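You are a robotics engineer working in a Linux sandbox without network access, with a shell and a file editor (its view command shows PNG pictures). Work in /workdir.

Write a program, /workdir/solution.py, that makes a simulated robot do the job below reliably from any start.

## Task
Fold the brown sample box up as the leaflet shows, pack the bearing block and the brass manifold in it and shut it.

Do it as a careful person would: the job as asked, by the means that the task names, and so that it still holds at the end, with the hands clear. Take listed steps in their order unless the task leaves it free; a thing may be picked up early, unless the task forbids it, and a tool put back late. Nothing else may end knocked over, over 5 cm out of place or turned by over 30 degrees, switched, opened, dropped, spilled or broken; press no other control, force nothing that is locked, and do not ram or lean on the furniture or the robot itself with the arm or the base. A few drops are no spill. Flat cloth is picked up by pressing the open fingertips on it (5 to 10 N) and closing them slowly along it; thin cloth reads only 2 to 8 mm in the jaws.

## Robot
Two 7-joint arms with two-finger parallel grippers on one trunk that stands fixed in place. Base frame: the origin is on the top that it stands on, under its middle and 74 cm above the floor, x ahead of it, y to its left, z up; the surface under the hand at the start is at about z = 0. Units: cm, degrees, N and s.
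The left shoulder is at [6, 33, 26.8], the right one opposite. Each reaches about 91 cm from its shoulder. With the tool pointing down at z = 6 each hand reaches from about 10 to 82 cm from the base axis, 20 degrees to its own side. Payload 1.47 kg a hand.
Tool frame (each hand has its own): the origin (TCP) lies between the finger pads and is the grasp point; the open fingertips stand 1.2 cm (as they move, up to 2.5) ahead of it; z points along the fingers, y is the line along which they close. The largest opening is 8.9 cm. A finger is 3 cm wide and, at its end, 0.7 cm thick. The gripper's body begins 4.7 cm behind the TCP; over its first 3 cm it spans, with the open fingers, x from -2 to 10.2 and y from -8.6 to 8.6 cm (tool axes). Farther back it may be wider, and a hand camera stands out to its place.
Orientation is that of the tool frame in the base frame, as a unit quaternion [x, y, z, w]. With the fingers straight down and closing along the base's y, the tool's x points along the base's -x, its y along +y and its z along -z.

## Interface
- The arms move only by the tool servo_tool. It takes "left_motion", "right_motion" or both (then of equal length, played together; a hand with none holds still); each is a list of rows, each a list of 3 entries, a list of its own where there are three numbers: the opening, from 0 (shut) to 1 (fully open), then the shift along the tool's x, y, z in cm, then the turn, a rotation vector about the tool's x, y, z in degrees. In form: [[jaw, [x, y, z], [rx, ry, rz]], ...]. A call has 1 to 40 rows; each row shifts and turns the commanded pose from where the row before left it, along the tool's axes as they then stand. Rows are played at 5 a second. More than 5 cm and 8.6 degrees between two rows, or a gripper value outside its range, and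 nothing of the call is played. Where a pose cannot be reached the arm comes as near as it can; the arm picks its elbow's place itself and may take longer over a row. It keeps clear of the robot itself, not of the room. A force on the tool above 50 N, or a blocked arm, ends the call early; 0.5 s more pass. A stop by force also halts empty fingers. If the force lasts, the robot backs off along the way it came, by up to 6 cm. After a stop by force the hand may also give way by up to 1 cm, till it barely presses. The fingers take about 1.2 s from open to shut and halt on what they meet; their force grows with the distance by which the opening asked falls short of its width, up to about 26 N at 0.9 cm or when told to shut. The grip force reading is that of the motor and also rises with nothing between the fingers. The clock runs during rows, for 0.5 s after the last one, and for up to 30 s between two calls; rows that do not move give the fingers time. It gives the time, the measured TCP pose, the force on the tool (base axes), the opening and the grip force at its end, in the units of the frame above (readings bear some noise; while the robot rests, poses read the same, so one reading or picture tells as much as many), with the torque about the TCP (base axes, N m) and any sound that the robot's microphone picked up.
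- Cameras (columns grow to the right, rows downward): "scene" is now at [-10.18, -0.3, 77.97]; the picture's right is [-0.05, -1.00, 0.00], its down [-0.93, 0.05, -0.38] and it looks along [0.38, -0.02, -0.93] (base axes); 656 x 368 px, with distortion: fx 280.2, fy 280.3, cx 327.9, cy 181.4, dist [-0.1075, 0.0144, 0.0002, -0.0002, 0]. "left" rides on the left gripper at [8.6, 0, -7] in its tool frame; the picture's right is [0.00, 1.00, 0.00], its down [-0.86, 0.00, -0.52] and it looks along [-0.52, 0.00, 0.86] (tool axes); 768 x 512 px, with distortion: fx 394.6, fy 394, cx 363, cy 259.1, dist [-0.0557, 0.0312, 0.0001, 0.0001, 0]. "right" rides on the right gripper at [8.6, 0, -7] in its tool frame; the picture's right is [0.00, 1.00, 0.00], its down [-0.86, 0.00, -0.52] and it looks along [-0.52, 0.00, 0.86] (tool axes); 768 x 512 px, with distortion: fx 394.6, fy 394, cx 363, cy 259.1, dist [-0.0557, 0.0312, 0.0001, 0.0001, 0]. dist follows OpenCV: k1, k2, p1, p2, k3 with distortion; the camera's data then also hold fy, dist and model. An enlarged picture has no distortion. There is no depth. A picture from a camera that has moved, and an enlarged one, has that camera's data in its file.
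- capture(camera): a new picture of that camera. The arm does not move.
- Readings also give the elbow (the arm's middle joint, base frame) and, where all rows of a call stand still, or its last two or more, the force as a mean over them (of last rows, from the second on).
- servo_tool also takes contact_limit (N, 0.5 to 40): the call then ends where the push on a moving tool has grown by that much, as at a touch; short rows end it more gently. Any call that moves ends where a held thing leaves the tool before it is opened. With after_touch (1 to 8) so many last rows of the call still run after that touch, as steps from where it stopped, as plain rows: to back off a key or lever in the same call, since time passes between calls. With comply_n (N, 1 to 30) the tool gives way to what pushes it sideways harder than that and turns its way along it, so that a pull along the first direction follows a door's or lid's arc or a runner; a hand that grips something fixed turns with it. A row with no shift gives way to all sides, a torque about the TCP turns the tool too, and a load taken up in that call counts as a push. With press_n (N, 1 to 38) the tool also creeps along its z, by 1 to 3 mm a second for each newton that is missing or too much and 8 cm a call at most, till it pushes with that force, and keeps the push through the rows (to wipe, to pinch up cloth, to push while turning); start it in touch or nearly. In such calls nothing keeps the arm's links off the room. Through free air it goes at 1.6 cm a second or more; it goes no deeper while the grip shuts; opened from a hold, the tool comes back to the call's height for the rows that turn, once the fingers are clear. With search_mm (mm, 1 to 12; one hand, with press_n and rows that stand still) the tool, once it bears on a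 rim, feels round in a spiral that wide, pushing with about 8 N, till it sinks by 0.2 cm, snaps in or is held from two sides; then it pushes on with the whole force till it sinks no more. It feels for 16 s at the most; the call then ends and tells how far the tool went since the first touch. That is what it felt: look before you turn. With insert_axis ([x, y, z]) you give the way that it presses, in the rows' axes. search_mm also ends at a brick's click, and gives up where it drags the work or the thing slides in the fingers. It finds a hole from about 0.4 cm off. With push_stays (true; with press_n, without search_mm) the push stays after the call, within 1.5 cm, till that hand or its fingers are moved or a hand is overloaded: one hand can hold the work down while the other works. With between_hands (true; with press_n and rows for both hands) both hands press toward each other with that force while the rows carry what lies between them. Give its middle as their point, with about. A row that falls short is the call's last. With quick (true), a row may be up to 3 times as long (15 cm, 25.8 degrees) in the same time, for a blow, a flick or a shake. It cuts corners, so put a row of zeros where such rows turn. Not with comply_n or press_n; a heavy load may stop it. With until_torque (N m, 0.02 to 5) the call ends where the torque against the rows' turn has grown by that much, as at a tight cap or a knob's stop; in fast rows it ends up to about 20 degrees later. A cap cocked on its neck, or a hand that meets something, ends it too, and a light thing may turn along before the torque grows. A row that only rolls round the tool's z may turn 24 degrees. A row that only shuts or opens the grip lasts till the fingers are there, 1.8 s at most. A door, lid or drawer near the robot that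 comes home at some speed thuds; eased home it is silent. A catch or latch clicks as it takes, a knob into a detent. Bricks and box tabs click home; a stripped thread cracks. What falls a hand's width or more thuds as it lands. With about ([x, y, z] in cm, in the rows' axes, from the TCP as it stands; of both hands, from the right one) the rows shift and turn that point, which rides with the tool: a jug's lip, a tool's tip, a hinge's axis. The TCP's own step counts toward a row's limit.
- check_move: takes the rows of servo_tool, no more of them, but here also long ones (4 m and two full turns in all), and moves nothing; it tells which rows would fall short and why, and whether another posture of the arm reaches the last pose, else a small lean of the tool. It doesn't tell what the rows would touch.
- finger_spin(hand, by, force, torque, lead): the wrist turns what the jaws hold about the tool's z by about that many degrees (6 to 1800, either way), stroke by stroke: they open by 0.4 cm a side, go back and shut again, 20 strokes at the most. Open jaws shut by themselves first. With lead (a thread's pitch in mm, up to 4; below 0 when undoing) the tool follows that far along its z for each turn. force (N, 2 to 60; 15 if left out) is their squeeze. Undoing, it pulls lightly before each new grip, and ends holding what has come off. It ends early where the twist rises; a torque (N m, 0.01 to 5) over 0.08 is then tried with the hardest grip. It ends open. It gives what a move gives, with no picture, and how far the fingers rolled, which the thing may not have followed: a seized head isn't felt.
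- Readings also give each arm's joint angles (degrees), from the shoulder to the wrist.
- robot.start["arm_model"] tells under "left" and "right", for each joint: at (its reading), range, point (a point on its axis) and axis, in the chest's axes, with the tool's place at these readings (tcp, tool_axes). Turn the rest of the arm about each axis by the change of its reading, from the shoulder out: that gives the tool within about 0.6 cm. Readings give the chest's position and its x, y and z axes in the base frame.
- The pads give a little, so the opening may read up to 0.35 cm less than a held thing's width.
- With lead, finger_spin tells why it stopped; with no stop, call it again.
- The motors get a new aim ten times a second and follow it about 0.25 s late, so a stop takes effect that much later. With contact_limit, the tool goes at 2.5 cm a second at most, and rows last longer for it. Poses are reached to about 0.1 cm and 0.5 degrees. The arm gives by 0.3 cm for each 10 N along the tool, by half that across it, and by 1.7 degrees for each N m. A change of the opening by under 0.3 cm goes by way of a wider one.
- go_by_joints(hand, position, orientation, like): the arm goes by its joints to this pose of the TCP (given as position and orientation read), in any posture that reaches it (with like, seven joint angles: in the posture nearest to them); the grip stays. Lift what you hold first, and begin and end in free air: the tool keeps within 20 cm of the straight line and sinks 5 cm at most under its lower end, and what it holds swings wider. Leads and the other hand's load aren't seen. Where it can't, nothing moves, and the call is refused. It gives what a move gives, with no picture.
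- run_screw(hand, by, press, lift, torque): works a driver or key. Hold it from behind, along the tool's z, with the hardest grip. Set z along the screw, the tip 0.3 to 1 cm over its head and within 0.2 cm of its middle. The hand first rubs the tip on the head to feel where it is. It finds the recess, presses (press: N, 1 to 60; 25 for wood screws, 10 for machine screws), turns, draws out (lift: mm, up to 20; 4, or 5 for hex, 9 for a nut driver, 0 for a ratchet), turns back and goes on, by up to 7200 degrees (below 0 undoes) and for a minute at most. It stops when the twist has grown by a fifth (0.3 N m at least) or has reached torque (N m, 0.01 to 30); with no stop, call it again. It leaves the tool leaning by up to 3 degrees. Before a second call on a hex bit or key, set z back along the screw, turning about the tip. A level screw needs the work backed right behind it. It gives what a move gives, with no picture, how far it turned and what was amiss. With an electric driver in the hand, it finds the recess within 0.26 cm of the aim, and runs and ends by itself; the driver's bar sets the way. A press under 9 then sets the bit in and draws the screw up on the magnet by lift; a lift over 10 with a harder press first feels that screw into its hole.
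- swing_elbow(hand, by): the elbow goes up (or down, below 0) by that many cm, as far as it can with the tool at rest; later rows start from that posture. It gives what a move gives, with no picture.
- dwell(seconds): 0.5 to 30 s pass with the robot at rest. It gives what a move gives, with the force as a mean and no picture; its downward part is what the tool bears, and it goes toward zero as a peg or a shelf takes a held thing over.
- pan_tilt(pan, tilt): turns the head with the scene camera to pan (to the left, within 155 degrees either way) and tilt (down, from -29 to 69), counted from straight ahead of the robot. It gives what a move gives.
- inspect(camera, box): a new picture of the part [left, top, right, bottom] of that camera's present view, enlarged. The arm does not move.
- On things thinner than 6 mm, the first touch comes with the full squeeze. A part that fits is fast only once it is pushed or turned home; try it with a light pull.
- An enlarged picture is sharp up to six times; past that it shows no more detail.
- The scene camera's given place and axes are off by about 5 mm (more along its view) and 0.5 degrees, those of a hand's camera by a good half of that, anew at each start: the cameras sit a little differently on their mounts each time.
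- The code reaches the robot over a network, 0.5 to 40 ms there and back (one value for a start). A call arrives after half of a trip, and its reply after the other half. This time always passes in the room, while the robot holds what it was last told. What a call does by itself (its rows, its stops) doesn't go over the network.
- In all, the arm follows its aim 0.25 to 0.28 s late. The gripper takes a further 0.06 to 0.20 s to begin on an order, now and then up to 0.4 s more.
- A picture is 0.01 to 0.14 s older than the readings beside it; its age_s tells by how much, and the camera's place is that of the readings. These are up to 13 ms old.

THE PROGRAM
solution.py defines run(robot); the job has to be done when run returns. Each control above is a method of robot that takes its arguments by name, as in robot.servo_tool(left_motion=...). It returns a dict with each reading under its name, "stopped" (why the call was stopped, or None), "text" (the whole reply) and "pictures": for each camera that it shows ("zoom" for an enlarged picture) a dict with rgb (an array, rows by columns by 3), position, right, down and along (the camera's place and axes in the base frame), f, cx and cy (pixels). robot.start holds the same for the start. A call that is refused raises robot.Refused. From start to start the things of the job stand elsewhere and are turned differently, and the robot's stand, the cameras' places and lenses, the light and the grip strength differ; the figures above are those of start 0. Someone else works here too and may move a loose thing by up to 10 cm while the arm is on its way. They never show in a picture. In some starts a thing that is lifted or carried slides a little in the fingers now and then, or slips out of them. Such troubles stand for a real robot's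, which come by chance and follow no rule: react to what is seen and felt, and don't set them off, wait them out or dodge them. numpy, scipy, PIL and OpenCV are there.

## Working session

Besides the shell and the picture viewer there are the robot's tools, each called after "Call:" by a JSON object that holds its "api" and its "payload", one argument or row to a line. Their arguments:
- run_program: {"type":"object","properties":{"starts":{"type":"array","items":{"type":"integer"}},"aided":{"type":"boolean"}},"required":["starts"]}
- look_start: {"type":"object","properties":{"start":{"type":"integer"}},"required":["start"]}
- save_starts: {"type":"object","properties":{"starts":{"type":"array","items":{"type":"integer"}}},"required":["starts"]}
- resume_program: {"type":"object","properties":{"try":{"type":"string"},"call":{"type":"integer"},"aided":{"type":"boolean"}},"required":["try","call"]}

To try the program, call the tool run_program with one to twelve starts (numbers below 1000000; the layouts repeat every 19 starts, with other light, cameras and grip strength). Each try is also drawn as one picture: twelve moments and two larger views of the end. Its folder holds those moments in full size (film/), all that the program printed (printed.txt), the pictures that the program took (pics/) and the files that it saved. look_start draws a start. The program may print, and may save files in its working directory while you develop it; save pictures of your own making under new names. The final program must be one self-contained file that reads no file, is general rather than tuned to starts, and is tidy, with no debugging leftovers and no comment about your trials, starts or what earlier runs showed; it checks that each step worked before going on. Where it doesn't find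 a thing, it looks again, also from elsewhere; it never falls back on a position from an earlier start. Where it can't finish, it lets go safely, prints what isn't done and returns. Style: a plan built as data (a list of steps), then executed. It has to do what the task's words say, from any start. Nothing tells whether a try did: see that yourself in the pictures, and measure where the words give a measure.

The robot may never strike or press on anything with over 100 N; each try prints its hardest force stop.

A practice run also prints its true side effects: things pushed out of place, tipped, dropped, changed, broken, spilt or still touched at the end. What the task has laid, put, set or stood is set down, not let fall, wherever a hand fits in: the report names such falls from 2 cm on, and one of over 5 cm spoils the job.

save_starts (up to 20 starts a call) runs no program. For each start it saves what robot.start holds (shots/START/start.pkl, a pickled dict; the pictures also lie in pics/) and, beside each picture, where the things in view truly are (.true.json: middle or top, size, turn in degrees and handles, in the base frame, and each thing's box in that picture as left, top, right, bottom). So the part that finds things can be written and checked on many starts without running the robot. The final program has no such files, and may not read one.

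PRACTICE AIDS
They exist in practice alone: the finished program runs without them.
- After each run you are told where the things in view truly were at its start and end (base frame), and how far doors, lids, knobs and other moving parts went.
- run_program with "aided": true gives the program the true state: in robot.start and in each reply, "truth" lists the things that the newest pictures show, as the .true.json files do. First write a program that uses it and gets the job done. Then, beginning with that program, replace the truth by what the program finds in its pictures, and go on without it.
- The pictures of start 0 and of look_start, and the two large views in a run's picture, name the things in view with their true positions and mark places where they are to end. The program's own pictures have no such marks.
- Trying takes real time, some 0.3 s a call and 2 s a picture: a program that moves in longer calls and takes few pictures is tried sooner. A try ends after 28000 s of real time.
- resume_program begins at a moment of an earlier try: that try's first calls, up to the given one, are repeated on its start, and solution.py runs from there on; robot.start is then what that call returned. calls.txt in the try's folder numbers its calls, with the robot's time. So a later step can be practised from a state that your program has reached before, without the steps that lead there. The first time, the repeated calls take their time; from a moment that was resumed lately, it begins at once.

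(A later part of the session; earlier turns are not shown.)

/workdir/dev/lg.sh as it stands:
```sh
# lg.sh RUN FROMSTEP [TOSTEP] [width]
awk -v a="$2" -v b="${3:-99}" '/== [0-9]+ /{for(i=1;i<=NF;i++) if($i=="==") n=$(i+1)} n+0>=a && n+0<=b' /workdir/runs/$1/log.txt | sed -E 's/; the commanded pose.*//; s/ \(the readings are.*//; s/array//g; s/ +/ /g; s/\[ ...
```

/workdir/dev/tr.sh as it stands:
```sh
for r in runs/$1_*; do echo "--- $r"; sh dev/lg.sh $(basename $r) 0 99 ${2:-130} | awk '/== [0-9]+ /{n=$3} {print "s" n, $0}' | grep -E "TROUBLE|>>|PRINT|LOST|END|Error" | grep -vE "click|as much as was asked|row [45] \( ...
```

Call:
{"api": "run_program", "payload": {
  "starts": [61,50,64,46,47,52,40,41,49,54,55,44],
  "aided": true
}}

```text
start 61: the program ran to its end; ended at 1145 s after 643 calls; force stops 0; side effects: none; picture: runs/089_start61/film.png
truly, at the start (base frame, cm): brown sample box middle [3.3, -16.3, 0.2], turned -6.0 degrees; bearing block middle [53.3, -41.4, 0.9], turned -67.0 degrees; brown sample box inside top [3.4, -16.1, 0.3], turned -6.0 degrees; brass manifold middle [23.3, 36.6, 0.9], turned -153.0 degrees; leaflet middle [34.7, 4.6, 13.3], turned -87.0 degrees; stapler arm middle [34.5, -35.9, 4.1], turned to -0.0 degrees (shut 0.0, open 9.0); stapler middle [34.5, -36.0, 1.6], turned 77.0 degrees; brown sample box right back ear middle [15.8, -6.8, 0.2], turned to 0.0 degrees (shut 90.0, open 0.0); brown sample box right lid wing middle [15.8, 4.2, 0.2], turned to 0.0 degrees (shut 90.0, open 0.0); brown sample box right side middle [14.7, -17.5, 0.2], turned to -0.0 degrees (shut 90.0, open 0.0)
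truly, at the end (base frame, cm): brown sample box middle [13.9, -16.3, 0.2], turned 1.0 degrees; stapler arm middle [34.5, -35.9, 4.1], turned to -0.0 degrees (shut 0.0, open 9.0)
truly, parts that move: stapler arm turns from 0 (shut) to 9 (open) degrees: -0 at the start, -0 to -0 on the way, -0 at the end; brown sample box right back ear turns from 90 (shut) to 0 (open) degrees: 0 at the start, -18.8 to 146.8 on the way, 89.5 at the end; brown sample box right lid wing turns from 90 (shut) to 0 (open) degrees: 0 at the start, 0 to 155.7 on the way, 91.8 at the end; brown sample box right side turns from 90 (shut) to 0 (open) degrees: -0 at the start, -0 to 143.1 on the way, 90.1 at the end; brown sample box lid flap turns from 90 (shut) to 0 (open) degrees: 0 at the start, 0 to 113.8 on the way, 87.3 at the end; brown sample box lid turns from 90 (shut) to 0 (open) degrees: 0 at the start, -0.7 to 92.4 on the way, 92.4 at the end; brown sample box back wall turns from 90 (shut) to 0 (open) degrees: -0 at the start, -0.1 to 90.5 on the way, 87.7 at the end; brown sample box left lid wing turns from 90 (shut) to 0 (open) degrees: 0 at the start, 0 to 151.5 on the way, 90 at the end

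start 50: the program ran to its end; ended at 1315 s after 725 calls; force stops 1, the hardest at 50 N; side effects: sb manifold was dropped, not set down; brass manifold was let fall 5 cm into its place; picture: runs/089_start50/film.png
truly, at the start (base frame, cm): brown sample box middle [1.7, -17.7, 0.2], turned -4.0 degrees; bearing block middle [50.9, -42.0, 0.9], turned -179.0 degrees; brown sample box inside top [1.7, -17.5, 0.3], turned -4.0 degrees; brass manifold middle [33.9, 26.1, 0.9], turned -66.0 degrees; leaflet middle [39.3, -8.5, 13.3], turned -86.0 degrees; stapler arm middle [39.5, -40.9, 4.1], turned to -0.0 degrees (shut 0.0, open 9.0); stapler middle [39.5, -41.0, 1.6], turned 77.0 degrees; brown sample box right lid wing middle [13.6, 3.1, 0.2], turned to 0.0 degrees (shut 90.0, open 0.0); brown sample box right back ear middle [13.9, -7.9, 0.2], turned to 0.0 degrees (shut 90.0, open 0.0)
truly, at the end (base frame, cm): brown sample box middle [26.2, -15.9, 0.2], turned 0.0 degrees; bearing block middle [29.4, -16.1, 1.2], turned -90.0 degrees; brown sample box inside top [26.2, -15.8, 0.3], turned 0.0 degrees; brass manifold middle [34.9, -18.1, 6.5], turned 90.0 degrees; stapler arm middle [39.5, -40.9, 4.1], turned to -0.0 degrees (shut 0.0, open 9.0); brown sample box wall top middle [26.3, -23.8, 5.7], turned to 83.0 degrees (shut 90.0, open 0.0)
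truly, parts that move: stapler arm turns from 0 (shut) to 9 (open) degrees: -0 at the start, -0 to -0 on the way, -0 at the end; brown sample box right lid wing turns from 90 (shut) to 0 (open) degrees: 0 at the start, 0 to 159 on the way, 94 at the end; brown sample box right back ear turns from 90 (shut) to 0 (open) degrees: 0 at the start, -19.3 to 146.5 on the way, 85.1 at the end; brown sample box lid flap turns from 90 (shut) to 0 (open) degrees: 0 at the start, 0 to 96 on the way, 52.7 at the end; brown sample box lid turns from 90 (shut) to 0 (open) degrees: 0 at the start, -0.6 to 1.2 on the way, -0.6 at the end; brown sample box right side turns from 90 (shut) to 0 (open) degrees: -0 at the start, -0.1 to 143.2 on the way, 89.8 at the end; brown sample box back wall turns from 90 (shut) to 0 (open) degrees: -0 at the start, -0.2 to 88 on the way, 31.4 at the end; brown sample box left lid wing turns from 90 (shut) to 0 (open) degrees: 0 at the start, 0 to 153.4 on the way, 90.4 at the end

start 64: the program ran to its end; ended at 1011 s after 578 calls; force stops 0; side effects: sb manifold was dropped, not set down; brass manifold was let fall 10 cm into its place; picture: runs/089_start64/film.png
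truly, at the start (base frame, cm): brown sample box middle [23.6, 26.1, 0.2], turned -63.0 degrees; bearing block middle [25.4, -23.1, 0.9], turned -111.0 degrees; brown sample box inside top [23.7, 26.2, 0.3], turned -63.0 degrees; brass manifold middle [55.4, 48.3, 0.9], turned -168.0 degrees; leaflet middle [49.4, 8.5, 13.3], turned -134.0 degrees; brown sample box right side middle [28.8, 15.9, 0.2], turned to -0.0 degrees (shut 90.0, open 0.0); brown sample box right back ear middle [38.4, 20.9, 0.2], turned to 0.0 degrees (shut 90.0, open 0.0); brown sample box left lid wing middle [38.1, 45.2, 0.2], turned to 0.0 degrees (shut 90.0, open 0.0); brown sample box right front ear middle [19.2, 11.0, 0.2], turned to -0.0 degrees (shut 90.0, open 0.0); brown sample box left back ear middle [27.9, 41.2, 0.2], turned to 0.0 degrees (shut 90.0, open 0.0); stapler arm middle [20.3, -14.4, 4.1], turned to -0.0 degrees (shut 0.0, open 9.0); brown sample box lid middle [42.5, 35.9, 0.2], turned to 0.0 degrees (shut 90.0, open 0.0); brown sample box right lid wing middle [47.5, 26.8, 0.2], turned to 0.0 degrees (shut 90.0, open 0.0); brown sample box lid flap middle [51.3, 40.4, 0.2], turned to 0.0 degrees (shut 90.0, open 0.0); stapler middle [20.2, -14.5, 1.6], turned 32.0 degrees; brown sample box back wall middle [33.3, 31.1, 0.2], turned to -0.0 degrees (shut 90.0, open 0.0)
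truly, at the end (base frame, cm): brown sample box middle [26.5, -16.0, 0.2], turned 1.0 degrees; bearing block middle [29.5, -15.9, 1.2], turned -89.0 degrees; brown sample box inside top [26.5, -15.8, 0.3], turned 1.0 degrees; brass manifold middle [33.2, -16.1, 1.9], turned -89.0 degrees; brown sample box lid flap middle [25.9, 10.6, 12.7], turned to 52.7 degrees (shut 90.0, open 0.0); brown sample box lid middle [26.0, 3.6, 6.7], turned to -0.6 degrees (shut 90.0, open 0.0); brown sample box left lid wing middle [17.9, 2.7, 8.7], turned to 92.3 degrees (shut 90.0, open 0.0); brown sample box right lid wing middle [34.2, 3.1, 8.7], turned to 91.5 degrees (shut 90.0, open 0.0); brown sample box wall top middle [26.7, -23.8, 5.7], turned to 80.6 degrees (shut 90.0, open 0.0); brown sample box front wall middle [26.7, -24.1, 2.9], turned to 89.6 degrees (shut 90.0, open 0.0); brown sample box inner wall middle [26.7, -23.4, 3.1], turned to 98.6 degrees (shut 90.0, open 0.0); brown sample box back wall middle [26.2, -5.4, 1.5], turned to 30.1 degrees (shut 90.0, open 0.0); brown sample box left back ear middle [20.5, -8.0, 3.0], turned to 84.9 degrees (shut 90.0, open 0.0); brown sample box right back ear middle [32.0, -7.8, 2.9], turned to 85.0 degrees (shut 90.0, open 0.0); brown sample box left side middle [17.8, -16.2, 2.9], turned to 88.7 degrees (shut 90.0, open 0.0); brown sample box right side middle [35.2, -15.8, 2.9], turned to 89.7 degrees (shut 90.0, open 0.0)
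truly, parts that move: brown sample box right side turns from 90 (shut) to 0 (open) degrees: -0 at the start, -0 to 143.1 on the way, 89.7 at the end; brown sample box right back ear turns from 90 (shut) to 0 (open) degrees: 0 at the start, -18.8 to 146.9 on the way, 85 at the end; brown sample box left lid wing turns from 90 (shut) to 0 (open) degrees: 0 at the start, 0 to 155.8 on the way, 92.3 at the end; brown sample box right front ear turns from 90 (shut) to 0 (open) degrees: -0 at the start, -18.8 to 146.3 on the way, 89.6 at the end; brown sample box left back ear turns from 90 (shut) to 0 (open) degrees: 0 at the start, -27.8 to 147 on the way, 84.9 at the end; stapler arm turns from 0 (shut) to 9 (open) degrees: -0 at the start, -0 to -0 on the way, -0 at the end; brown sample box lid turns from 90 (shut) to 0 (open) degrees: 0 at the start, -0.6 to 3.6 on the way, -0.6 at the end; brown sample box right lid wing turns from 90 (shut) to 0 (open) degrees: 0 at the start, 0 to 154.6 on the way, 91.5 at the end

start 46: the program ran to its end; ended at 1036 s after 584 calls; force stops 0; side effects: sb manifold was dropped, not set down; brass manifold was let fall 8 cm into its place; picture: runs/089_start46/film.png
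truly, at the start (base frame, cm): brown sample box middle [16.5, -2.4, 0.2], turned 7.0 degrees; bearing block middle [57.7, -10.8, 0.9], turned 13.0 degrees; brown sample box inside top [16.5, -2.3, 0.3], turned 7.0 degrees; brass manifold middle [24.2, 43.5, 0.9], turned -47.0 degrees; leaflet middle [40.1, 11.9, 13.3], turned -85.0 degrees; stapler arm middle [39.5, -20.9, 4.1], turned to -0.0 degrees (shut 0.0, open 9.0); brown sample box right front ear middle [29.2, -11.7, 0.2], turned to -0.0 degrees (shut 90.0, open 0.0); stapler middle [39.5, -21.0, 1.6], turned 77.0 degrees; brown sample box right side middle [27.9, -1.0, 0.2], turned to -0.0 degrees (shut 90.0, open 0.0); brown sample box right back ear middle [26.5, 9.6, 0.2], turned to 0.0 degrees (shut 90.0, open 0.0); brown sample box front wall middle [17.9, -13.3, 0.2], turned to -0.0 degrees (shut 90.0, open 0.0); brown sample box wall top middle [18.3, -16.4, 0.2], turned to -0.0 degrees (shut 90.0, open 0.0); brown sample box inner wall middle [18.6, -19.4, 0.2], turned to -0.0 degrees (shut 90.0, open 0.0); brown sample box back wall middle [15.2, 8.4, 0.2], turned to -0.0 degrees (shut 90.0, open 0.0); brown sample box right lid wing middle [24.1, 20.3, 0.2], turned to 0.0 degrees (shut 90.0, open 0.0)
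truly, at the end (base frame, cm): brown sample box middle [26.2, -16.1, 0.2], turned 1.0 degrees; bearing block middle [29.1, -16.2, 1.2], turned 91.0 degrees; brown sample box inside top [26.2, -15.9, 0.3], turned 1.0 degrees; brass manifold middle [29.0, -16.2, 2.9], turned 90.0 degrees; brown sample box lid flap middle [25.8, 10.5, 12.7], turned to 52.3 degrees (shut 90.0, open 0.0); brown sample box wall top middle [26.3, -23.9, 5.7], turned to 84.1 degrees (shut 90.0, open 0.0); brown sample box left lid wing middle [17.7, 2.7, 8.7], turned to 90.3 degrees (shut 90.0, open 0.0); brown sample box right lid wing middle [34.1, 2.9, 8.7], turned to 91.6 degrees (shut 90.0, open 0.0); brown sample box lid middle [25.9, 3.5, 6.7], turned to -0.6 degrees (shut 90.0, open 0.0); brown sample box inner wall middle [26.3, -23.5, 3.0], turned to 95.2 degrees (shut 90.0, open 0.0); brown sample box front wall middle [26.3, -24.2, 2.9], turned to 89.5 degrees (shut 90.0, open 0.0); brown sample box left front ear middle [20.5, -24.0, 3.0], turned to 89.6 degrees (shut 90.0, open 0.0); brown sample box left side middle [17.5, -16.2, 2.9], turned to 88.9 degrees (shut 90.0, open 0.0); brown sample box right front ear middle [32.0, -23.8, 2.9], turned to 89.6 degrees (shut 90.0, open 0.0); brown sample box left back ear middle [20.3, -8.0, 3.0], turned to 84.4 degrees (shut 90.0, open 0.0); brown sample box right side middle [34.8, -16.0, 2.9], turned to 89.8 degrees (shut 90.0, open 0.0)
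truly, parts that move: stapler arm turns from 0 (shut) to 9 (open) degrees: -0 at the start, -0 to -0 on the way, -0 at the end; brown sample box right front ear turns from 90 (shut) to 0 (open) degrees: -0 at the start, -18 to 145.6 on the way, 89.6 at the end; brown sample box right side turns from 90 (shut) to 0 (open) degrees: -0 at the start, -0 to 142.8 on the way, 89.8 at the end; brown sample box right back ear turns from 90 (shut) to 0 (open) degrees: 0 at the start, -17.9 to 147.5 on the way, 85.2 at the end; brown sample box front wall turns from 90 (shut) to 0 (open) degrees: -0 at the start, -0.1 to 92.8 on the way, 89.5 at the end; brown sample box wall top turns from 90 (shut) to 0 (open) degrees: -0 at the start, -0.2 to 98.2 on the way, 84.1 at the end; brown sample box inner wall turns from 90 (shut) to 0 (open) degrees: -0 at the start, -0 to 109.2 on the way, 95.2 at the end; brown sample box back wall turns from 90 (shut) to 0 (open) degrees: -0 at the start, -0 to 85.3 on the way, 30.2 at the end

start 47: the program ran to its end; ended at 1076 s after 603 calls; force stops 2, the hardest at 50 N; side effects: none; picture: runs/089_start47/film.png
truly, at the start (base frame, cm): brown sample box middle [16.6, 11.4, 0.2], turned 17.0 degrees; bearing block middle [55.8, -15.6, 0.9], turned -57.0 degrees; brown sample box inside top [16.5, 11.5, 0.3], turned 17.0 degrees; brass manifold middle [22.2, 55.9, 0.9], turned 114.0 degrees; leaflet middle [44.8, 20.0, 13.3], turned -89.0 degrees; stapler arm middle [39.5, -15.9, 4.1], turned to -0.0 degrees (shut 0.0, open 9.0); brown sample box right front ear middle [30.6, 4.3, 0.2], turned to -0.0 degrees (shut 90.0, open 0.0); stapler middle [39.5, -16.0, 1.6], turned 77.0 degrees; brown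 sample box right side middle [27.5, 14.6, 0.2], turned to -0.0 degrees (shut 90.0, open 0.0); brown sample box inner wall middle [21.4, -5.0, 0.2], turned to -0.0 degrees (shut 90.0, open 0.0); brown sample box wall top middle [20.6, -2.1, 0.2], turned to -0.0 degrees (shut 90.0, open 0.0); brown sample box front wall middle [19.7, 0.9, 0.2], turned to -0.0 degrees (shut 90.0, open 0.0); brown sample box lid flap middle [7.7, 41.3, 0.2], turned to 0.0 degrees (shut 90.0, open 0.0)
truly, at the end (base frame, cm): brown sample box middle [22.0, -16.7, 0.2], turned 1.0 degrees; brown sample box wall top middle [22.1, -24.5, 5.7], turned to 83.3 degrees (shut 90.0, open 0.0)
truly, parts that move: stapler arm turns from 0 (shut) to 9 (open) degrees: -0 at the start, -0 to -0 on the way, -0 at the end; brown sample box right front ear turns from 90 (shut) to 0 (open) degrees: -0 at the start, -24.9 to 147.7 on the way, 89.6 at the end; brown sample box right side turns from 90 (shut) to 0 (open) degrees: -0 at the start, -0 to 145.3 on the way, 90 at the end; brown sample box inner wall turns from 90 (shut) to 0 (open) degrees: -0 at the start, -0 to 108.4 on the way, 95.9 at the end; brown sample box wall top turns from 90 (shut) to 0 (open) degrees: -0 at the start, -0.2 to 97.6 on the way, 83.3 at the end; brown sample box front wall turns from 90 (shut) to 0 (open) degrees: -0 at the start, -0.1 to 91.7 on the way, 89.5 at the end; brown sample box lid flap turns from 90 (shut) to 0 (open) degrees: 0 at the start, 0 to 111.9 on the way, 87.2 at the end; brown sample box right lid wing turns from 90 (shut) to 0 (open) degrees: 0 at the start, 0 to 156.6 on the way, 92.1 at the end

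start 52: the program ran to its end; ended at 1048 s after 560 calls; force stops 0; side effects: sb manifold was dropped, not set down; brass manifold was let fall 10 cm into its place; picture: runs/089_start52/film.png
truly, at the start (base frame, cm): brown sample box middle [9.9, -17.8, 0.2], turned 3.0 degrees; bearing block middle [56.5, -15.1, 0.9], turned 87.0 degrees; brown sample box inside top [9.9, -17.7, 0.3], turned 3.0 degrees; brass manifold middle [26.5, 24.6, 0.9], turned -21.0 degrees; stapler arm middle [39.5, -40.9, 4.1], turned to -0.0 degrees (shut 0.0, open 9.0); stapler middle [39.5, -41.0, 1.6], turned 77.0 degrees; leaflet middle [38.6, -6.1, 13.3], turned -101.0 degrees; brown sample box right front ear middle [21.9, -27.9, 0.2], turned to -0.0 degrees (shut 90.0, open 0.0); notebook middle [50.0, 41.0, 0.7], turned -82.0 degrees; brown sample box right side middle [21.3, -17.2, 0.2], turned to -0.0 degrees (shut 90.0, open 0.0); brown sample box right lid wing middle [18.9, 4.4, 0.2], turned to 0.0 degrees (shut 90.0, open 0.0)
truly, at the end (base frame, cm): brown sample box middle [16.0, -9.4, 0.2], turned -1.0 degrees; brown sample box inside top [16.0, -9.2, 0.3], turned -1.0 degrees; stapler arm middle [39.5, -40.9, 4.1], turned to -0.0 degrees (shut 0.0, open 9.0)
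truly, parts that move: stapler arm turns from 0 (shut) to 9 (open) degrees: -0 at the start, -0 to -0 on the way, -0 at the end; brown sample box right front ear turns from 90 (shut) to 0 (open) degrees: -0 at the start, -20 to 147.8 on the way, 89.6 at the end; brown sample box right side turns from 90 (shut) to 0 (open) degrees: -0 at the start, -0 to 143.5 on the way, 89.9 at the end; brown sample box right lid wing turns from 90 (shut) to 0 (open) degrees: 0 at the start, 0 to 156.4 on the way, 92.1 at the end; brown sample box right back ear turns from 90 (shut) to 0 (open) degrees: 0 at the start, -20 to 148 on the way, 89.5 at the end; brown sample box lid flap turns from 90 (shut) to 0 (open) degrees: 0 at the start, 0 to 114.4 on the way, 87.6 at the end; brown sample box lid turns from 90 (shut) to 0 (open) degrees: 0 at the start, -0.7 to 92.2 on the way, 92.2 at the end; brown sample box back wall turns from 90 (shut) to 0 (open) degrees: -0 at the start, -0.1 to 90.5 on the way, 87.7 at the end

start 40: the program ran to its end; ended at 1140 s after 620 calls; force stops 1, the hardest at 50 N; side effects: none; picture: runs/089_start40/film.png
truly, at the start (base frame, cm): brown sample box middle [9.0, -14.2, 0.2], turned -1.0 degrees; bearing block middle [47.6, -43.6, 0.9], turned -88.0 degrees; brown sample box inside top [9.0, -14.0, 0.3], turned -1.0 degrees; brass manifold middle [26.8, 21.1, 0.9], turned 136.0 degrees; leaflet middle [47.7, -6.2, 13.3], turned -98.0 degrees; stapler arm middle [39.5, -40.9, 4.1], turned to -0.0 degrees (shut 0.0, open 9.0); stapler middle [39.5, -41.0, 1.6], turned 77.0 degrees; brown sample box right back ear middle [20.6, -3.6, 0.2], turned to 0.0 degrees (shut 90.0, open 0.0); brown sample box right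 side middle [20.4, -14.4, 0.2], turned to -0.0 degrees (shut 90.0, open 0.0); brown sample box right front ear middle [20.2, -25.1, 0.2], turned to -0.0 degrees (shut 90.0, open 0.0); brown sample box right lid wing middle [19.7, 7.3, 0.2], turned to 0.0 degrees (shut 90.0, open 0.0); brown sample box inner wall middle [8.7, -31.2, 0.2], turned to -0.0 degrees (shut 90.0, open 0.0)
truly, at the end (base frame, cm): brown sample box middle [26.3, -16.5, 0.2], turned 1.0 degrees; bearing block middle [29.5, -16.0, 1.2], turned 91.0 degrees; brown sample box inside top [26.3, -16.3, 0.3], turned 1.0 degrees; brass manifold middle [22.8, -16.1, 1.2], turned 91.0 degrees; brown sample box left lid wing middle [17.7, 5.0, 2.6], turned to 91.4 degrees (shut 90.0, open 0.0); brown sample box right lid wing middle [33.9, 5.4, 2.6], turned to 93.5 degrees (shut 90.0, open 0.0); stapler arm middle [39.5, -40.9, 4.1], turned to -0.0 degrees (shut 0.0, open 9.0); brown sample box lid middle [25.9, 4.8, 0.5], turned to -10.7 degrees (shut 90.0, open 0.0); brown sample box wall top middle [26.5, -24.3, 5.7], turned to 83.7 degrees (shut 90.0, open 0.0); brown sample box lid flap middle [25.6, 14.6, 0.9], turned to 20.9 degrees (shut 90.0, open 0.0); brown sample box front wall middle [26.5, -24.7, 2.9], turned to 89.5 degrees (shut 90.0, open 0.0); brown sample box left back ear middle [20.4, -8.5, 3.0], turned to 84.7 degrees (shut 90.0, open 0.0); brown sample box right back ear middle [31.9, -8.3, 2.9], turned to 84.6 degrees (shut 90.0, open 0.0); brown sample box back wall middle [26.1, -5.6, 0.5], turned to 7.9 degrees (shut 90.0, open 0.0); brown sample box inner wall middle [26.5, -24.0, 3.0], turned to 95.5 degrees (shut 90.0, open 0.0); brown sample box left front ear middle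 [20.8, -24.5, 3.0], turned to 89.6 degrees (shut 90.0, open 0.0)
truly, parts that move: stapler arm turns from 0 (shut) to 9 (open) degrees: -0 at the start, -0 to -0 on the way, -0 at the end; brown sample box right back ear turns from 90 (shut) to 0 (open) degrees: 0 at the start, -22 to 146.5 on the way, 84.6 at the end; brown sample box right side turns from 90 (shut) to 0 (open) degrees: -0 at the start, -0 to 144.3 on the way, 89.7 at the end; brown sample box right front ear turns from 90 (shut) to 0 (open) degrees: -0 at the start, -22 to 146.9 on the way, 89.6 at the end; brown sample box right lid wing turns from 90 (shut) to 0 (open) degrees: 0 at the start, 0 to 158.1 on the way, 93.5 at the end; brown sample box inner wall turns from 90 (shut) to 0 (open) degrees: -0 at the start, -0 to 101.6 on the way, 95.5 at the end; brown sample box lid flap turns from 90 (shut) to 0 (open) degrees: 0 at the start, 0 to 97.1 on the way, 20.9 at the end; brown sample box lid turns from 90 (shut) to 0 (open) degrees: 0 at the start, -11.9 to 3.3 on the way, -10.7 at the end

start 41: the program ran to its end; ended at 1304 s after 733 calls; force stops 0; side effects: none; picture: runs/089_start41/film.png
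truly, at the start (base frame, cm): brown sample box middle [-0.3, -15.6, 0.2], turned 2.0 degrees; bearing block middle [51.1, -35.3, 0.9], turned 7.0 degrees; brown sample box inside top [-0.3, -15.4, 0.3], turned 2.0 degrees; brass manifold middle [23.5, 31.8, 0.9], turned -161.0 degrees; leaflet middle [33.6, -1.9, 13.3], turned -84.0 degrees; stapler arm middle [34.5, -35.9, 4.1], turned to -0.0 degrees (shut 0.0, open 9.0); stapler middle [34.5, -36.0, 1.6], turned 77.0 degrees; brown sample box right side middle [11.1, -15.1, 0.2], turned to -0.0 degrees (shut 90.0, open 0.0); brown sample box right back ear middle [10.7, -4.4, 0.2], turned to 0.0 degrees (shut 90.0, open 0.0)
truly, at the end (base frame, cm): brown sample box middle [25.0, -16.8, 0.2], turned -1.0 degrees; bearing block middle [28.3, -17.2, 1.2], turned 90.0 degrees; brown sample box inside top [25.0, -16.6, 0.3], turned -1.0 degrees; brass manifold middle [21.5, -16.5, 1.2], turned -91.0 degrees; brown sample box lid flap middle [25.5, 13.5, 2.3], turned to 51.5 degrees (shut 90.0, open 0.0); brown sample box right lid wing middle [33.8, 4.7, 2.5], turned to 81.8 degrees (shut 90.0, open 0.0); brown sample box left lid wing middle [17.2, 4.9, 2.5], turned to 91.9 degrees (shut 90.0, open 0.0); stapler arm middle [34.5, -35.9, 4.1], turned to -0.0 degrees (shut 0.0, open 9.0); brown sample box lid middle [25.3, 4.5, 0.4], turned to -0.6 degrees (shut 90.0, open 0.0); brown sample box wall top middle [24.8, -24.7, 5.7], turned to 81.5 degrees (shut 90.0, open 0.0); brown sample box right back ear middle [30.8, -8.8, 2.9], turned to 85.1 degrees (shut 90.0, open 0.0); brown sample box left back ear middle [19.3, -8.6, 3.0], turned to 84.5 degrees (shut 90.0, open 0.0); brown sample box front wall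 middle [24.8, -25.0, 2.9], turned to 89.5 degrees (shut 90.0, open 0.0); brown sample box back wall middle [25.1, -5.9, 0.2], turned to 1.3 degrees (shut 90.0, open 0.0); stapler middle [34.5, -36.0, 1.6], turned 77.0 degrees; brown sample box inner wall middle [24.8, -24.3, 3.0], turned to 97.7 degrees (shut 90.0, open 0.0)
truly, parts that move: stapler arm turns from 0 (shut) to 9 (open) degrees: -0 at the start, -0 to -0 on the way, -0 at the end; brown sample box right side turns from 90 (shut) to 0 (open) degrees: -0 at the start, -0.1 to 145.3 on the way, 89.8 at the end; brown sample box right back ear turns from 90 (shut) to 0 (open) degrees: 0 at the start, -25 to 145.8 on the way, 85.1 at the end; brown sample box right lid wing turns from 90 (shut) to 0 (open) degrees: 0 at the start, 0 to 155.3 on the way, 81.8 at the end; brown sample box lid flap turns from 90 (shut) to 0 (open) degrees: 0 at the start, 0 to 94.5 on the way, 51.5 at the end; brown sample box lid turns from 90 (shut) to 0 (open) degrees: 0 at the start, -0.6 to 3.5 on the way, -0.6 at the end; brown sample box back wall turns from 90 (shut) to 0 (open) degrees: -0 at the start, -0.1 to 86.1 on the way, 1.3 at the end; brown sample box left lid wing turns from 90 (shut) to 0 (open) degrees: 0 at the start, 0 to 155.5 on the way, 91.9 at the end

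start 49: the program ran to its end; ended at 1235 s after 689 calls; force stops 2, the hardest at 58 N; side effects: none; picture: runs/089_start49/film.png
truly, at the start (base frame, cm): brown sample box middle [1.8, -16.0, 0.2], turned -8.0 degrees; bearing block middle [49.5, -56.1, 0.9], turned -50.0 degrees; brown sample box inside top [1.8, -15.9, 0.3], turned -8.0 degrees; brass manifold middle [21.6, 24.5, 0.9], turned -19.0 degrees; leaflet middle [39.3, -9.5, 13.3], turned -93.0 degrees; stapler arm middle [34.5, -45.9, 4.1], turned to -0.0 degrees (shut 0.0, open 9.0); stapler middle [34.5, -46.0, 1.6], turned 77.0 degrees; brown sample box right back ear middle [14.6, -7.0, 0.2], turned to 0.0 degrees (shut 90.0, open 0.0); brown sample box right lid wing middle [15.1, 3.9, 0.2], turned to 0.0 degrees (shut 90.0, open 0.0); brown sample box right side middle [13.1, -17.7, 0.2], turned to -0.0 degrees (shut 90.0, open 0.0)
truly, at the end (base frame, cm): brown sample box middle [25.2, -16.8, 0.2], turned 2.0 degrees; bearing block middle [28.3, -16.7, 1.2], turned 92.0 degrees; brown sample box inside top [25.2, -16.7, 0.3], turned 2.0 degrees; brass manifold middle [21.6, -16.5, 1.2], turned -88.0 degrees; stapler arm middle [34.5, -45.9, 4.1], turned to -0.0 degrees (shut 0.0, open 9.0); brown sample box right lid wing middle [32.6, 5.1, 2.4], turned to 92.6 degrees (shut 90.0, open 0.0); brown sample box left lid wing middle [16.4, 4.6, 2.4], turned to 92.0 degrees (shut 90.0, open 0.0); brown sample box wall top middle [25.4, -24.7, 5.7], turned to 81.5 degrees (shut 90.0, open 0.0); brown sample box lid middle [24.5, 4.5, 0.3], turned to -3.3 degrees (shut 90.0, open 0.0); brown sample box lid flap middle [24.2, 14.3, 0.8], turned to 16.5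 degrees (shut 90.0, open 0.0); stapler middle [34.5, -46.0, 1.6], turned 77.0 degrees; brown sample box front wall middle [25.4, -25.0, 2.9], turned to 89.5 degrees (shut 90.0, open 0.0); brown sample box left back ear middle [19.2, -8.9, 3.0], turned to 84.5 degrees (shut 90.0, open 0.0); brown sample box right back ear middle [30.7, -8.7, 2.9], turned to 86.4 degrees (shut 90.0, open 0.0); brown sample box inner wall middle [25.4, -24.3, 3.0], turned to 97.7 degrees (shut 90.0, open 0.0); brown sample box back wall middle [24.9, -5.9, 0.3], turned to 2.5 degrees (shut 90.0, open 0.0)
truly, parts that move: stapler arm turns from 0 (shut) to 9 (open) degrees: -0 at the start, -0 to -0 on the way, -0 at the end; brown sample box right back ear turns from 90 (shut) to 0 (open) degrees: 0 at the start, -17.2 to 147.7 on the way, 86.4 at the end; brown sample box right lid wing turns from 90 (shut) to 0 (open) degrees: 0 at the start, 0 to 156.9 on the way, 92.6 at the end; brown sample box right side turns from 90 (shut) to 0 (open) degrees: -0 at the start, -0.1 to 142.5 on the way, 89.9 at the end; brown sample box lid flap turns from 90 (shut) to 0 (open) degrees: 0 at the start, 0 to 96 on the way, 16.5 at the end; brown sample box lid turns from 90 (shut) to 0 (open) degrees: 0 at the start, -4 to 0.3 on the way, -3.3 at the end; brown sample box back wall turns from 90 (shut) to 0 (open) degrees: -0 at the start, -0.3 to 89 on the way, 2.5 at the end; brown sample box left lid wing turns from 90 (shut) to 0 (open) degrees: 0 at the start, 0 to 155.2 on the way, 92 at the end

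start 54: the program ran to its end; ended at 1157 s after 636 calls; force stops 0; side effects: sb bearing was dropped, not set down; bearing block was let fall 9 cm into its place; picture: runs/089_start54/film.png
truly, at the start (base frame, cm): brown sample box middle [5.1, 16.6, 0.2], turned -4.0 degrees; bearing block middle [50.1, -0.6, 0.9], turned 117.0 degrees; brown sample box inside top [5.1, 16.8, 0.3], turned -4.0 degrees; brass manifold middle [25.9, 45.6, 0.9], turned -89.0 degrees; leaflet middle [30.7, 16.5, 13.3], turned -95.0 degrees; stapler arm middle [34.5, -15.9, 4.1], turned to -0.0 degrees (shut 0.0, open 9.0); stapler middle [34.5, -16.0, 1.6], turned 77.0 degrees; brown sample box right front ear middle [15.6, 5.0, 0.2], turned to -0.0 degrees (shut 90.0, open 0.0); brown sample box lid flap middle [7.6, 47.7, 0.2], turned to 0.0 degrees (shut 90.0, open 0.0); brown sample box right side middle [16.5, 15.7, 0.2], turned to -0.0 degrees (shut 90.0, open 0.0)
truly, at the end (base frame, cm): brown sample box middle [16.0, -16.3, 0.2], turned 1.0 degrees
truly, parts that move: stapler arm turns from 0 (shut) to 9 (open) degrees: -0 at the start, -0 to -0 on the way, -0 at the end; brown sample box right front ear turns from 90 (shut) to 0 (open) degrees: -0 at the start, -16.9 to 147.1 on the way, 89.6 at the end; brown sample box lid flap turns from 90 (shut) to 0 (open) degrees: 0 at the start, 0 to 114.3 on the way, 87.4 at the end; brown sample box right side turns from 90 (shut) to 0 (open) degrees: -0 at the start, -0.1 to 142.4 on the way, 89.9 at the end; brown sample box right back ear turns from 90 (shut) to 0 (open) degrees: 0 at the start, -16.9 to 147.7 on the way, 89.5 at the end; brown sample box lid turns from 90 (shut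) to 0 (open) degrees: 0 at the start, -1.3 to 92.4 on the way, 92.4 at the end; brown sample box back wall turns from 90 (shut) to 0 (open) degrees: -0 at the start, -0.1 to 90.5 on the way, 87.7 at the end; brown sample box left lid wing turns from 90 (shut) to 0 (open) degrees: 0 at the start, 0 to 154.7 on the way, 90.7 at the end

start 55: the program ran to its end; ended at 1027 s after 565 calls; force stops 0; side effects: none; picture: runs/089_start55/film.png
truly, at the start (base frame, cm): brown sample box middle [6.0, 16.1, 0.2], turned 15.0 degrees; bearing block middle [50.4, -23.9, 0.9], turned 51.0 degrees; brown sample box inside top [6.0, 16.3, 0.3], turned 15.0 degrees; brass manifold middle [25.4, 52.4, 0.9], turned 128.0 degrees; leaflet middle [37.8, 18.4, 13.3], turned -91.0 degrees; stapler arm middle [39.5, -15.9, 4.1], turned to -0.0 degrees (shut 0.0, open 9.0); stapler middle [39.5, -16.0, 1.6], turned 77.0 degrees; brown sample box lid flap middle [-1.9, 46.4, 0.2], turned to 0.0 degrees (shut 90.0, open 0.0); brown sample box right lid wing middle [10.5, 39.7, 0.2], turned to 0.0 degrees (shut 90.0, open 0.0); brown sample box right front ear middle [19.8, 8.6, 0.2], turned to -0.0 degrees (shut 90.0, open 0.0)
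truly, at the end (base frame, cm): brown sample box middle [21.9, -16.1, 0.2], turned 1.0 degrees; brown sample box wall top middle [21.9, -23.9, 5.7], turned to 84.2 degrees (shut 90.0, open 0.0); leaflet middle [38.3, 18.6, 13.3], turned -90.0 degrees
truly, parts that move: stapler arm turns from 0 (shut) to 9 (open) degrees: -0 at the start, -0 to -0 on the way, -0 at the end; brown sample box lid flap turns from 90 (shut) to 0 (open) degrees: 0 at the start, 0 to 112.5 on the way, 87.5 at the end; brown sample box right lid wing turns from 90 (shut) to 0 (open) degrees: 0 at the start, 0 to 155.7 on the way, 91.6 at the end; brown sample box right front ear turns from 90 (shut) to 0 (open) degrees: -0 at the start, -19 to 149.1 on the way, 89.6 at the end; brown sample box right back ear turns from 90 (shut) to 0 (open) degrees: 0 at the start, -19 to 146.3 on the way, 89.5 at the end; brown sample box right side turns from 90 (shut) to 0 (open) degrees: -0 at the start, -0 to 143.2 on the way, 89.8 at the end; brown sample box lid turns from 90 (shut) to 0 (open) degrees: 0 at the start, -0.8 to 92.3 on the way, 92.2 at the end; brown sample box back wall turns from 90 (shut) to 0 (open) degrees: -0 at the start, -0 to 90.5 on the way, 87.7 at the end

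start 44: the program ran to its end; ended at 1049 s after 567 calls; force stops 0; side effects: none; picture: runs/089_start44/film.png
truly, at the start (base frame, cm): brown sample box middle [24.7, 29.7, 0.2], turned -36.0 degrees; bearing block middle [36.7, -20.9, 0.9], turned 55.0 degrees; brown sample box inside top [24.8, 29.8, 0.3], turned -36.0 degrees; brass manifold middle [58.8, 42.0, 0.9], turned -41.0 degrees; leaflet middle [46.1, 9.1, 13.3], turned -133.0 degrees; brown sample box lid middle [37.1, 47.0, 0.2], turned to 0.0 degrees (shut 90.0, open 0.0); brown sample box lid flap middle [42.9, 55.1, 0.2], turned to 0.0 degrees (shut 90.0, open 0.0); brown sample box right lid wing middle [45.7, 41.3, 0.2], turned to 0.0 degrees (shut 90.0, open 0.0); brown sample box right front ear middle [27.8, 14.3, 0.2], turned to -0.0 degrees (shut 90.0, open 0.0); brown sample box left lid wing middle [28.9, 53.3, 0.2], turned to 0.0 degrees (shut 90.0, open 0.0); brown sample box back wall middle [31.1, 38.6, 0.2], turned to -0.0 degrees (shut 90.0, open 0.0); brown sample box right side middle [34.0, 23.0, 0.2], turned to -0.0 degrees (shut 90.0, open 0.0); brown sample box right back ear middle [40.3, 31.8, 0.2], turned to 0.0 degrees (shut 90.0, open 0.0); stapler arm middle [20.3, -14.4, 4.1], turned to -0.0 degrees (shut 0.0, open 9.0); stapler middle [20.2, -14.5, 1.6], turned 32.0 degrees; brown sample box front wall middle [18.4, 20.8, 0.2], turned to -0.0 degrees (shut 90.0, open 0.0)
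truly, at the end (base frame, cm): brown sample box wall top middle [24.1, -23.4, 5.7], turned to 84.2 degrees (shut 90.0, open 0.0); brown sample box back wall middle [24.5, -7.3, 2.9], turned to 87.7 degrees (shut 90.0, open 0.0); brown sample box front wall middle [24.0, -23.7, 2.9], turned to 89.5 degrees (shut 90.0, open 0.0); brown sample box inner wall middle [24.1, -23.0, 3.0], turned to 95.0 degrees (shut 90.0, open 0.0); brown sample box lid flap middle [24.1, -22.5, 3.3], turned to 87.2 degrees (shut 90.0, open 0.0); brown sample box lid middle [24.3, -14.8, 5.6], turned to 92.5 degrees (shut 90.0, open 0.0); brown sample box left lid wing middle [16.1, -14.9, 3.5], turned to 90.8 degrees (shut 90.0, open 0.0); brown sample box right side middle [32.9, -15.8, 2.9], turned to 90.1 degrees (shut 90.0, open 0.0); brown sample box left side middle [15.6, -15.3, 2.9], turned to 89.3 degrees (shut 90.0, open 0.0)
truly, parts that move: brown sample box lid turns from 90 (shut) to 0 (open) degrees: 0 at the start, -0.8 to 92.5 on the way, 92.5 at the end; brown sample box lid flap turns from 90 (shut) to 0 (open) degrees: 0 at the start, 0 to 118.8 on the way, 87.2 at the end; brown sample box right lid wing turns from 90 (shut) to 0 (open) degrees: 0 at the start, 0 to 156.6 on the way, 92.3 at the end; brown sample box right front ear turns from 90 (shut) to 0 (open) degrees: -0 at the start, -21.4 to 147.5 on the way, 89.6 at the end; brown sample box left lid wing turns from 90 (shut) to 0 (open) degrees: 0 at the start, 0 to 154.1 on the way, 90.8 at the end; brown sample box back wall turns from 90 (shut) to 0 (open) degrees: -0 at the start, -0 to 90.5 on the way, 87.7 at the end; brown sample box right side turns from 90 (shut) to 0 (open) degrees: -0 at the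 start, -0 to 144 on the way, 90.1 at the end; brown sample box right back ear turns from 90 (shut) to 0 (open) degrees: 0 at the start, -21.3 to 147.8 on the way, 89.5 at the end
```

```bash
cd /workdir && sh dev/tr.sh 089 | cut -c1-200 | head -200
```

```text
--- runs/089_start40
s21  803 >> stopped in row 14 (left hand): the held thing left the tool
s21  803 TROUBLE what was held slipped from the fingers
s21  847 >> heard: thud
s21  849 TROUBLE staged
s22  953 TROUBLE the lid has not stayed shut
s22  1008 TROUBLE the lid has not stayed shut
s22  1020 >> stopped in row 16 (left hand): F passed its limit at 50 N
s22  1020 TROUBLE stopped in row 16 (left hand): F passed its limit at 50 N
s22  1085 TROUBLE the lid has not stayed shut
s22  1140 TROUBLE the lid has not stayed shut
s22  1140 PRINT Not done: shut the box; push the box aside; put back what was moved; take the hands away.
s22  1140 END call 620 real 1737
--- runs/089_start41
s21  961 TROUBLE staged
s22  1080 TROUBLE the lid has not stayed shut
s22  1136 TROUBLE the lid has not stayed shut
s22  1192 TROUBLE the lid has not stayed shut
s22  1248 TROUBLE the lid has not stayed shut
s22  1304 TROUBLE the lid has not stayed shut
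s22  1304 PRINT Not done: shut the box; push the box aside; put back what was moved; take the hands away.
s22  1304 END call 733 real 2079
--- runs/089_start44
s20  897 TROUBLE staged
s22  1024 >> stopped in row 10 (left hand): the held thing left the tool
s23  1049 TROUBLE found no way to push the box aside
s23  1049 TROUBLE found no way to push the box aside
s23  1049 TROUBLE found no way to push the box aside
s23  1049 TROUBLE found no way to push the box aside
s23  1049 TROUBLE found no way to push the box aside
s23  1049 PRINT Not done: push the box aside; put back what was moved; take the hands away.
s23  1049 END call 567 real 1798
--- runs/089_start46
s21  887 TROUBLE staged
s21  928 TROUBLE found no way to get at the manifold
s21  968 TROUBLE could not find the manifold
s21  995 TROUBLE found no way to get at the manifold
s21  1036 TROUBLE could not find the manifold
s21  1036 PRINT Not done: pack the manifold; shut the box; push the box aside; put back what was moved; take the han
s21  1036 END call 584 real 1597
--- runs/089_start47
s3  101 >> stopped in row 13 (left hand): F passed its limit at 50 N
s3  110 >> stopped in row 20 (left hand): F passed its limit at 50 N
s20  845 TROUBLE staged
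s25  1076 PRINT The box is folded, packed and shut.
s25  1076 END call 603 real 1687
--- runs/089_start49
s3  88 >> left hand out of reach, approached as far as the arm can: row 8 (row 8: the arm would meet the robot's body; short by 0.3 c
s3  88 TROUBLE a pose was out of reach
s14  631 >> stopped in row 1 (right hand): the held thing left the tool
s21  963 >> heard: thud
s21  965 TROUBLE staged
s22  1078 TROUBLE the lid has not stayed shut
s22  1091 >> stopped in row 16 (left hand): F passed its limit at 50 N
s22  1091 TROUBLE stopped in row 16 (left hand): F passed its limit at 50 N
s22  1113 >> stopped in row 16 (left hand): F passed its limit at 58 N
s22  1113 TROUBLE stopped in row 16 (left hand): F passed its limit at 58 N
s22  1180 TROUBLE the lid has not stayed shut
s22  1235 TROUBLE the lid has not stayed shut
s22  1235 PRINT Not done: shut the box; push the box aside; put back what was moved; take the hands away.
s22  1235 END call 689 real 1918
--- runs/089_start50
s3  115 >> stopped in row 5 (right hand): F passed its limit at 50 N
s3  115 TROUBLE stopped in row 5 (right hand): F passed its limit at 50 N
s21  880 TROUBLE staged
s21  918 LOST manifold 0.53
s21  927 TROUBLE found no way to get at the manifold
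s21  954 LOST manifold 0.52
s21  977 LOST manifold 0.55
s21  1000 LOST manifold 0.51
s21  1020 LOST manifold 0.00
s21  1040 LOST manifold 0.53
s21  1063 LOST manifold 0.00
s21  1072 TROUBLE the manifold does not stay where it is seen
s21  1099 LOST manifold 0.55
s21  1122 LOST manifold 0.52
s21  1144 LOST manifold 0.53
s21  1166 LOST manifold 0.52
s21  1176 TROUBLE found no way to get at the manifold
s21  1202 LOST manifold 0.51
s21  1225 LOST manifold 0.53
s21  1247 LOST manifold 0.51
s21  1268 LOST manifold 0.00
s21  1288 LOST manifold 0.53
s21  1308 LOST manifold 0.00
s21  1315 TROUBLE the manifold does not stay where it is seen
s21  1315 PRINT Not done: pack the manifold; shut the box; push the box aside; put back what was moved; take the han
s21  1315 END call 725 real 1999
--- runs/089_start52
s21  876 >> heard: thud
s21  878 TROUBLE staged
s25  1048 PRINT The box is folded, packed and shut.
s25  1048 END call 560 real 1669
--- runs/089_start54
s20  927 TROUBLE staged
s20  967 LOST bearing block 0.64
s20  967 TROUBLE lost sight of the bearing block
s25  1157 PRINT The box is folded, packed and shut.
s25  1157 END call 636 real 1797
--- runs/089_start55
s20  811 TROUBLE staged
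s25  1027 PRINT The box is folded, packed and shut.
s25  1027 END call 565 real 1604
--- runs/089_start61
s21  926 TROUBLE staged
s21  969 TROUBLE the fingers met something on their way to the manifold
s25  1145 PRINT The box is folded, packed and shut.
s25  1145 END call 643 real 1794
--- runs/089_start64
s21  987 >> heard: thud
s21  989 TROUBLE staged
s21  1010 TROUBLE found no way to get at the manifold
s21  1010 TROUBLE found no way to get at the manifold
s21  1010 TROUBLE found no way to get at the manifold
s21  1010 TROUBLE found no way to get at the manifold
s21  1010 PRINT Not done: pack the manifold; shut the box; push the box aside; put back what was moved; take the han
s21  1010 END call 578 real 1622
```

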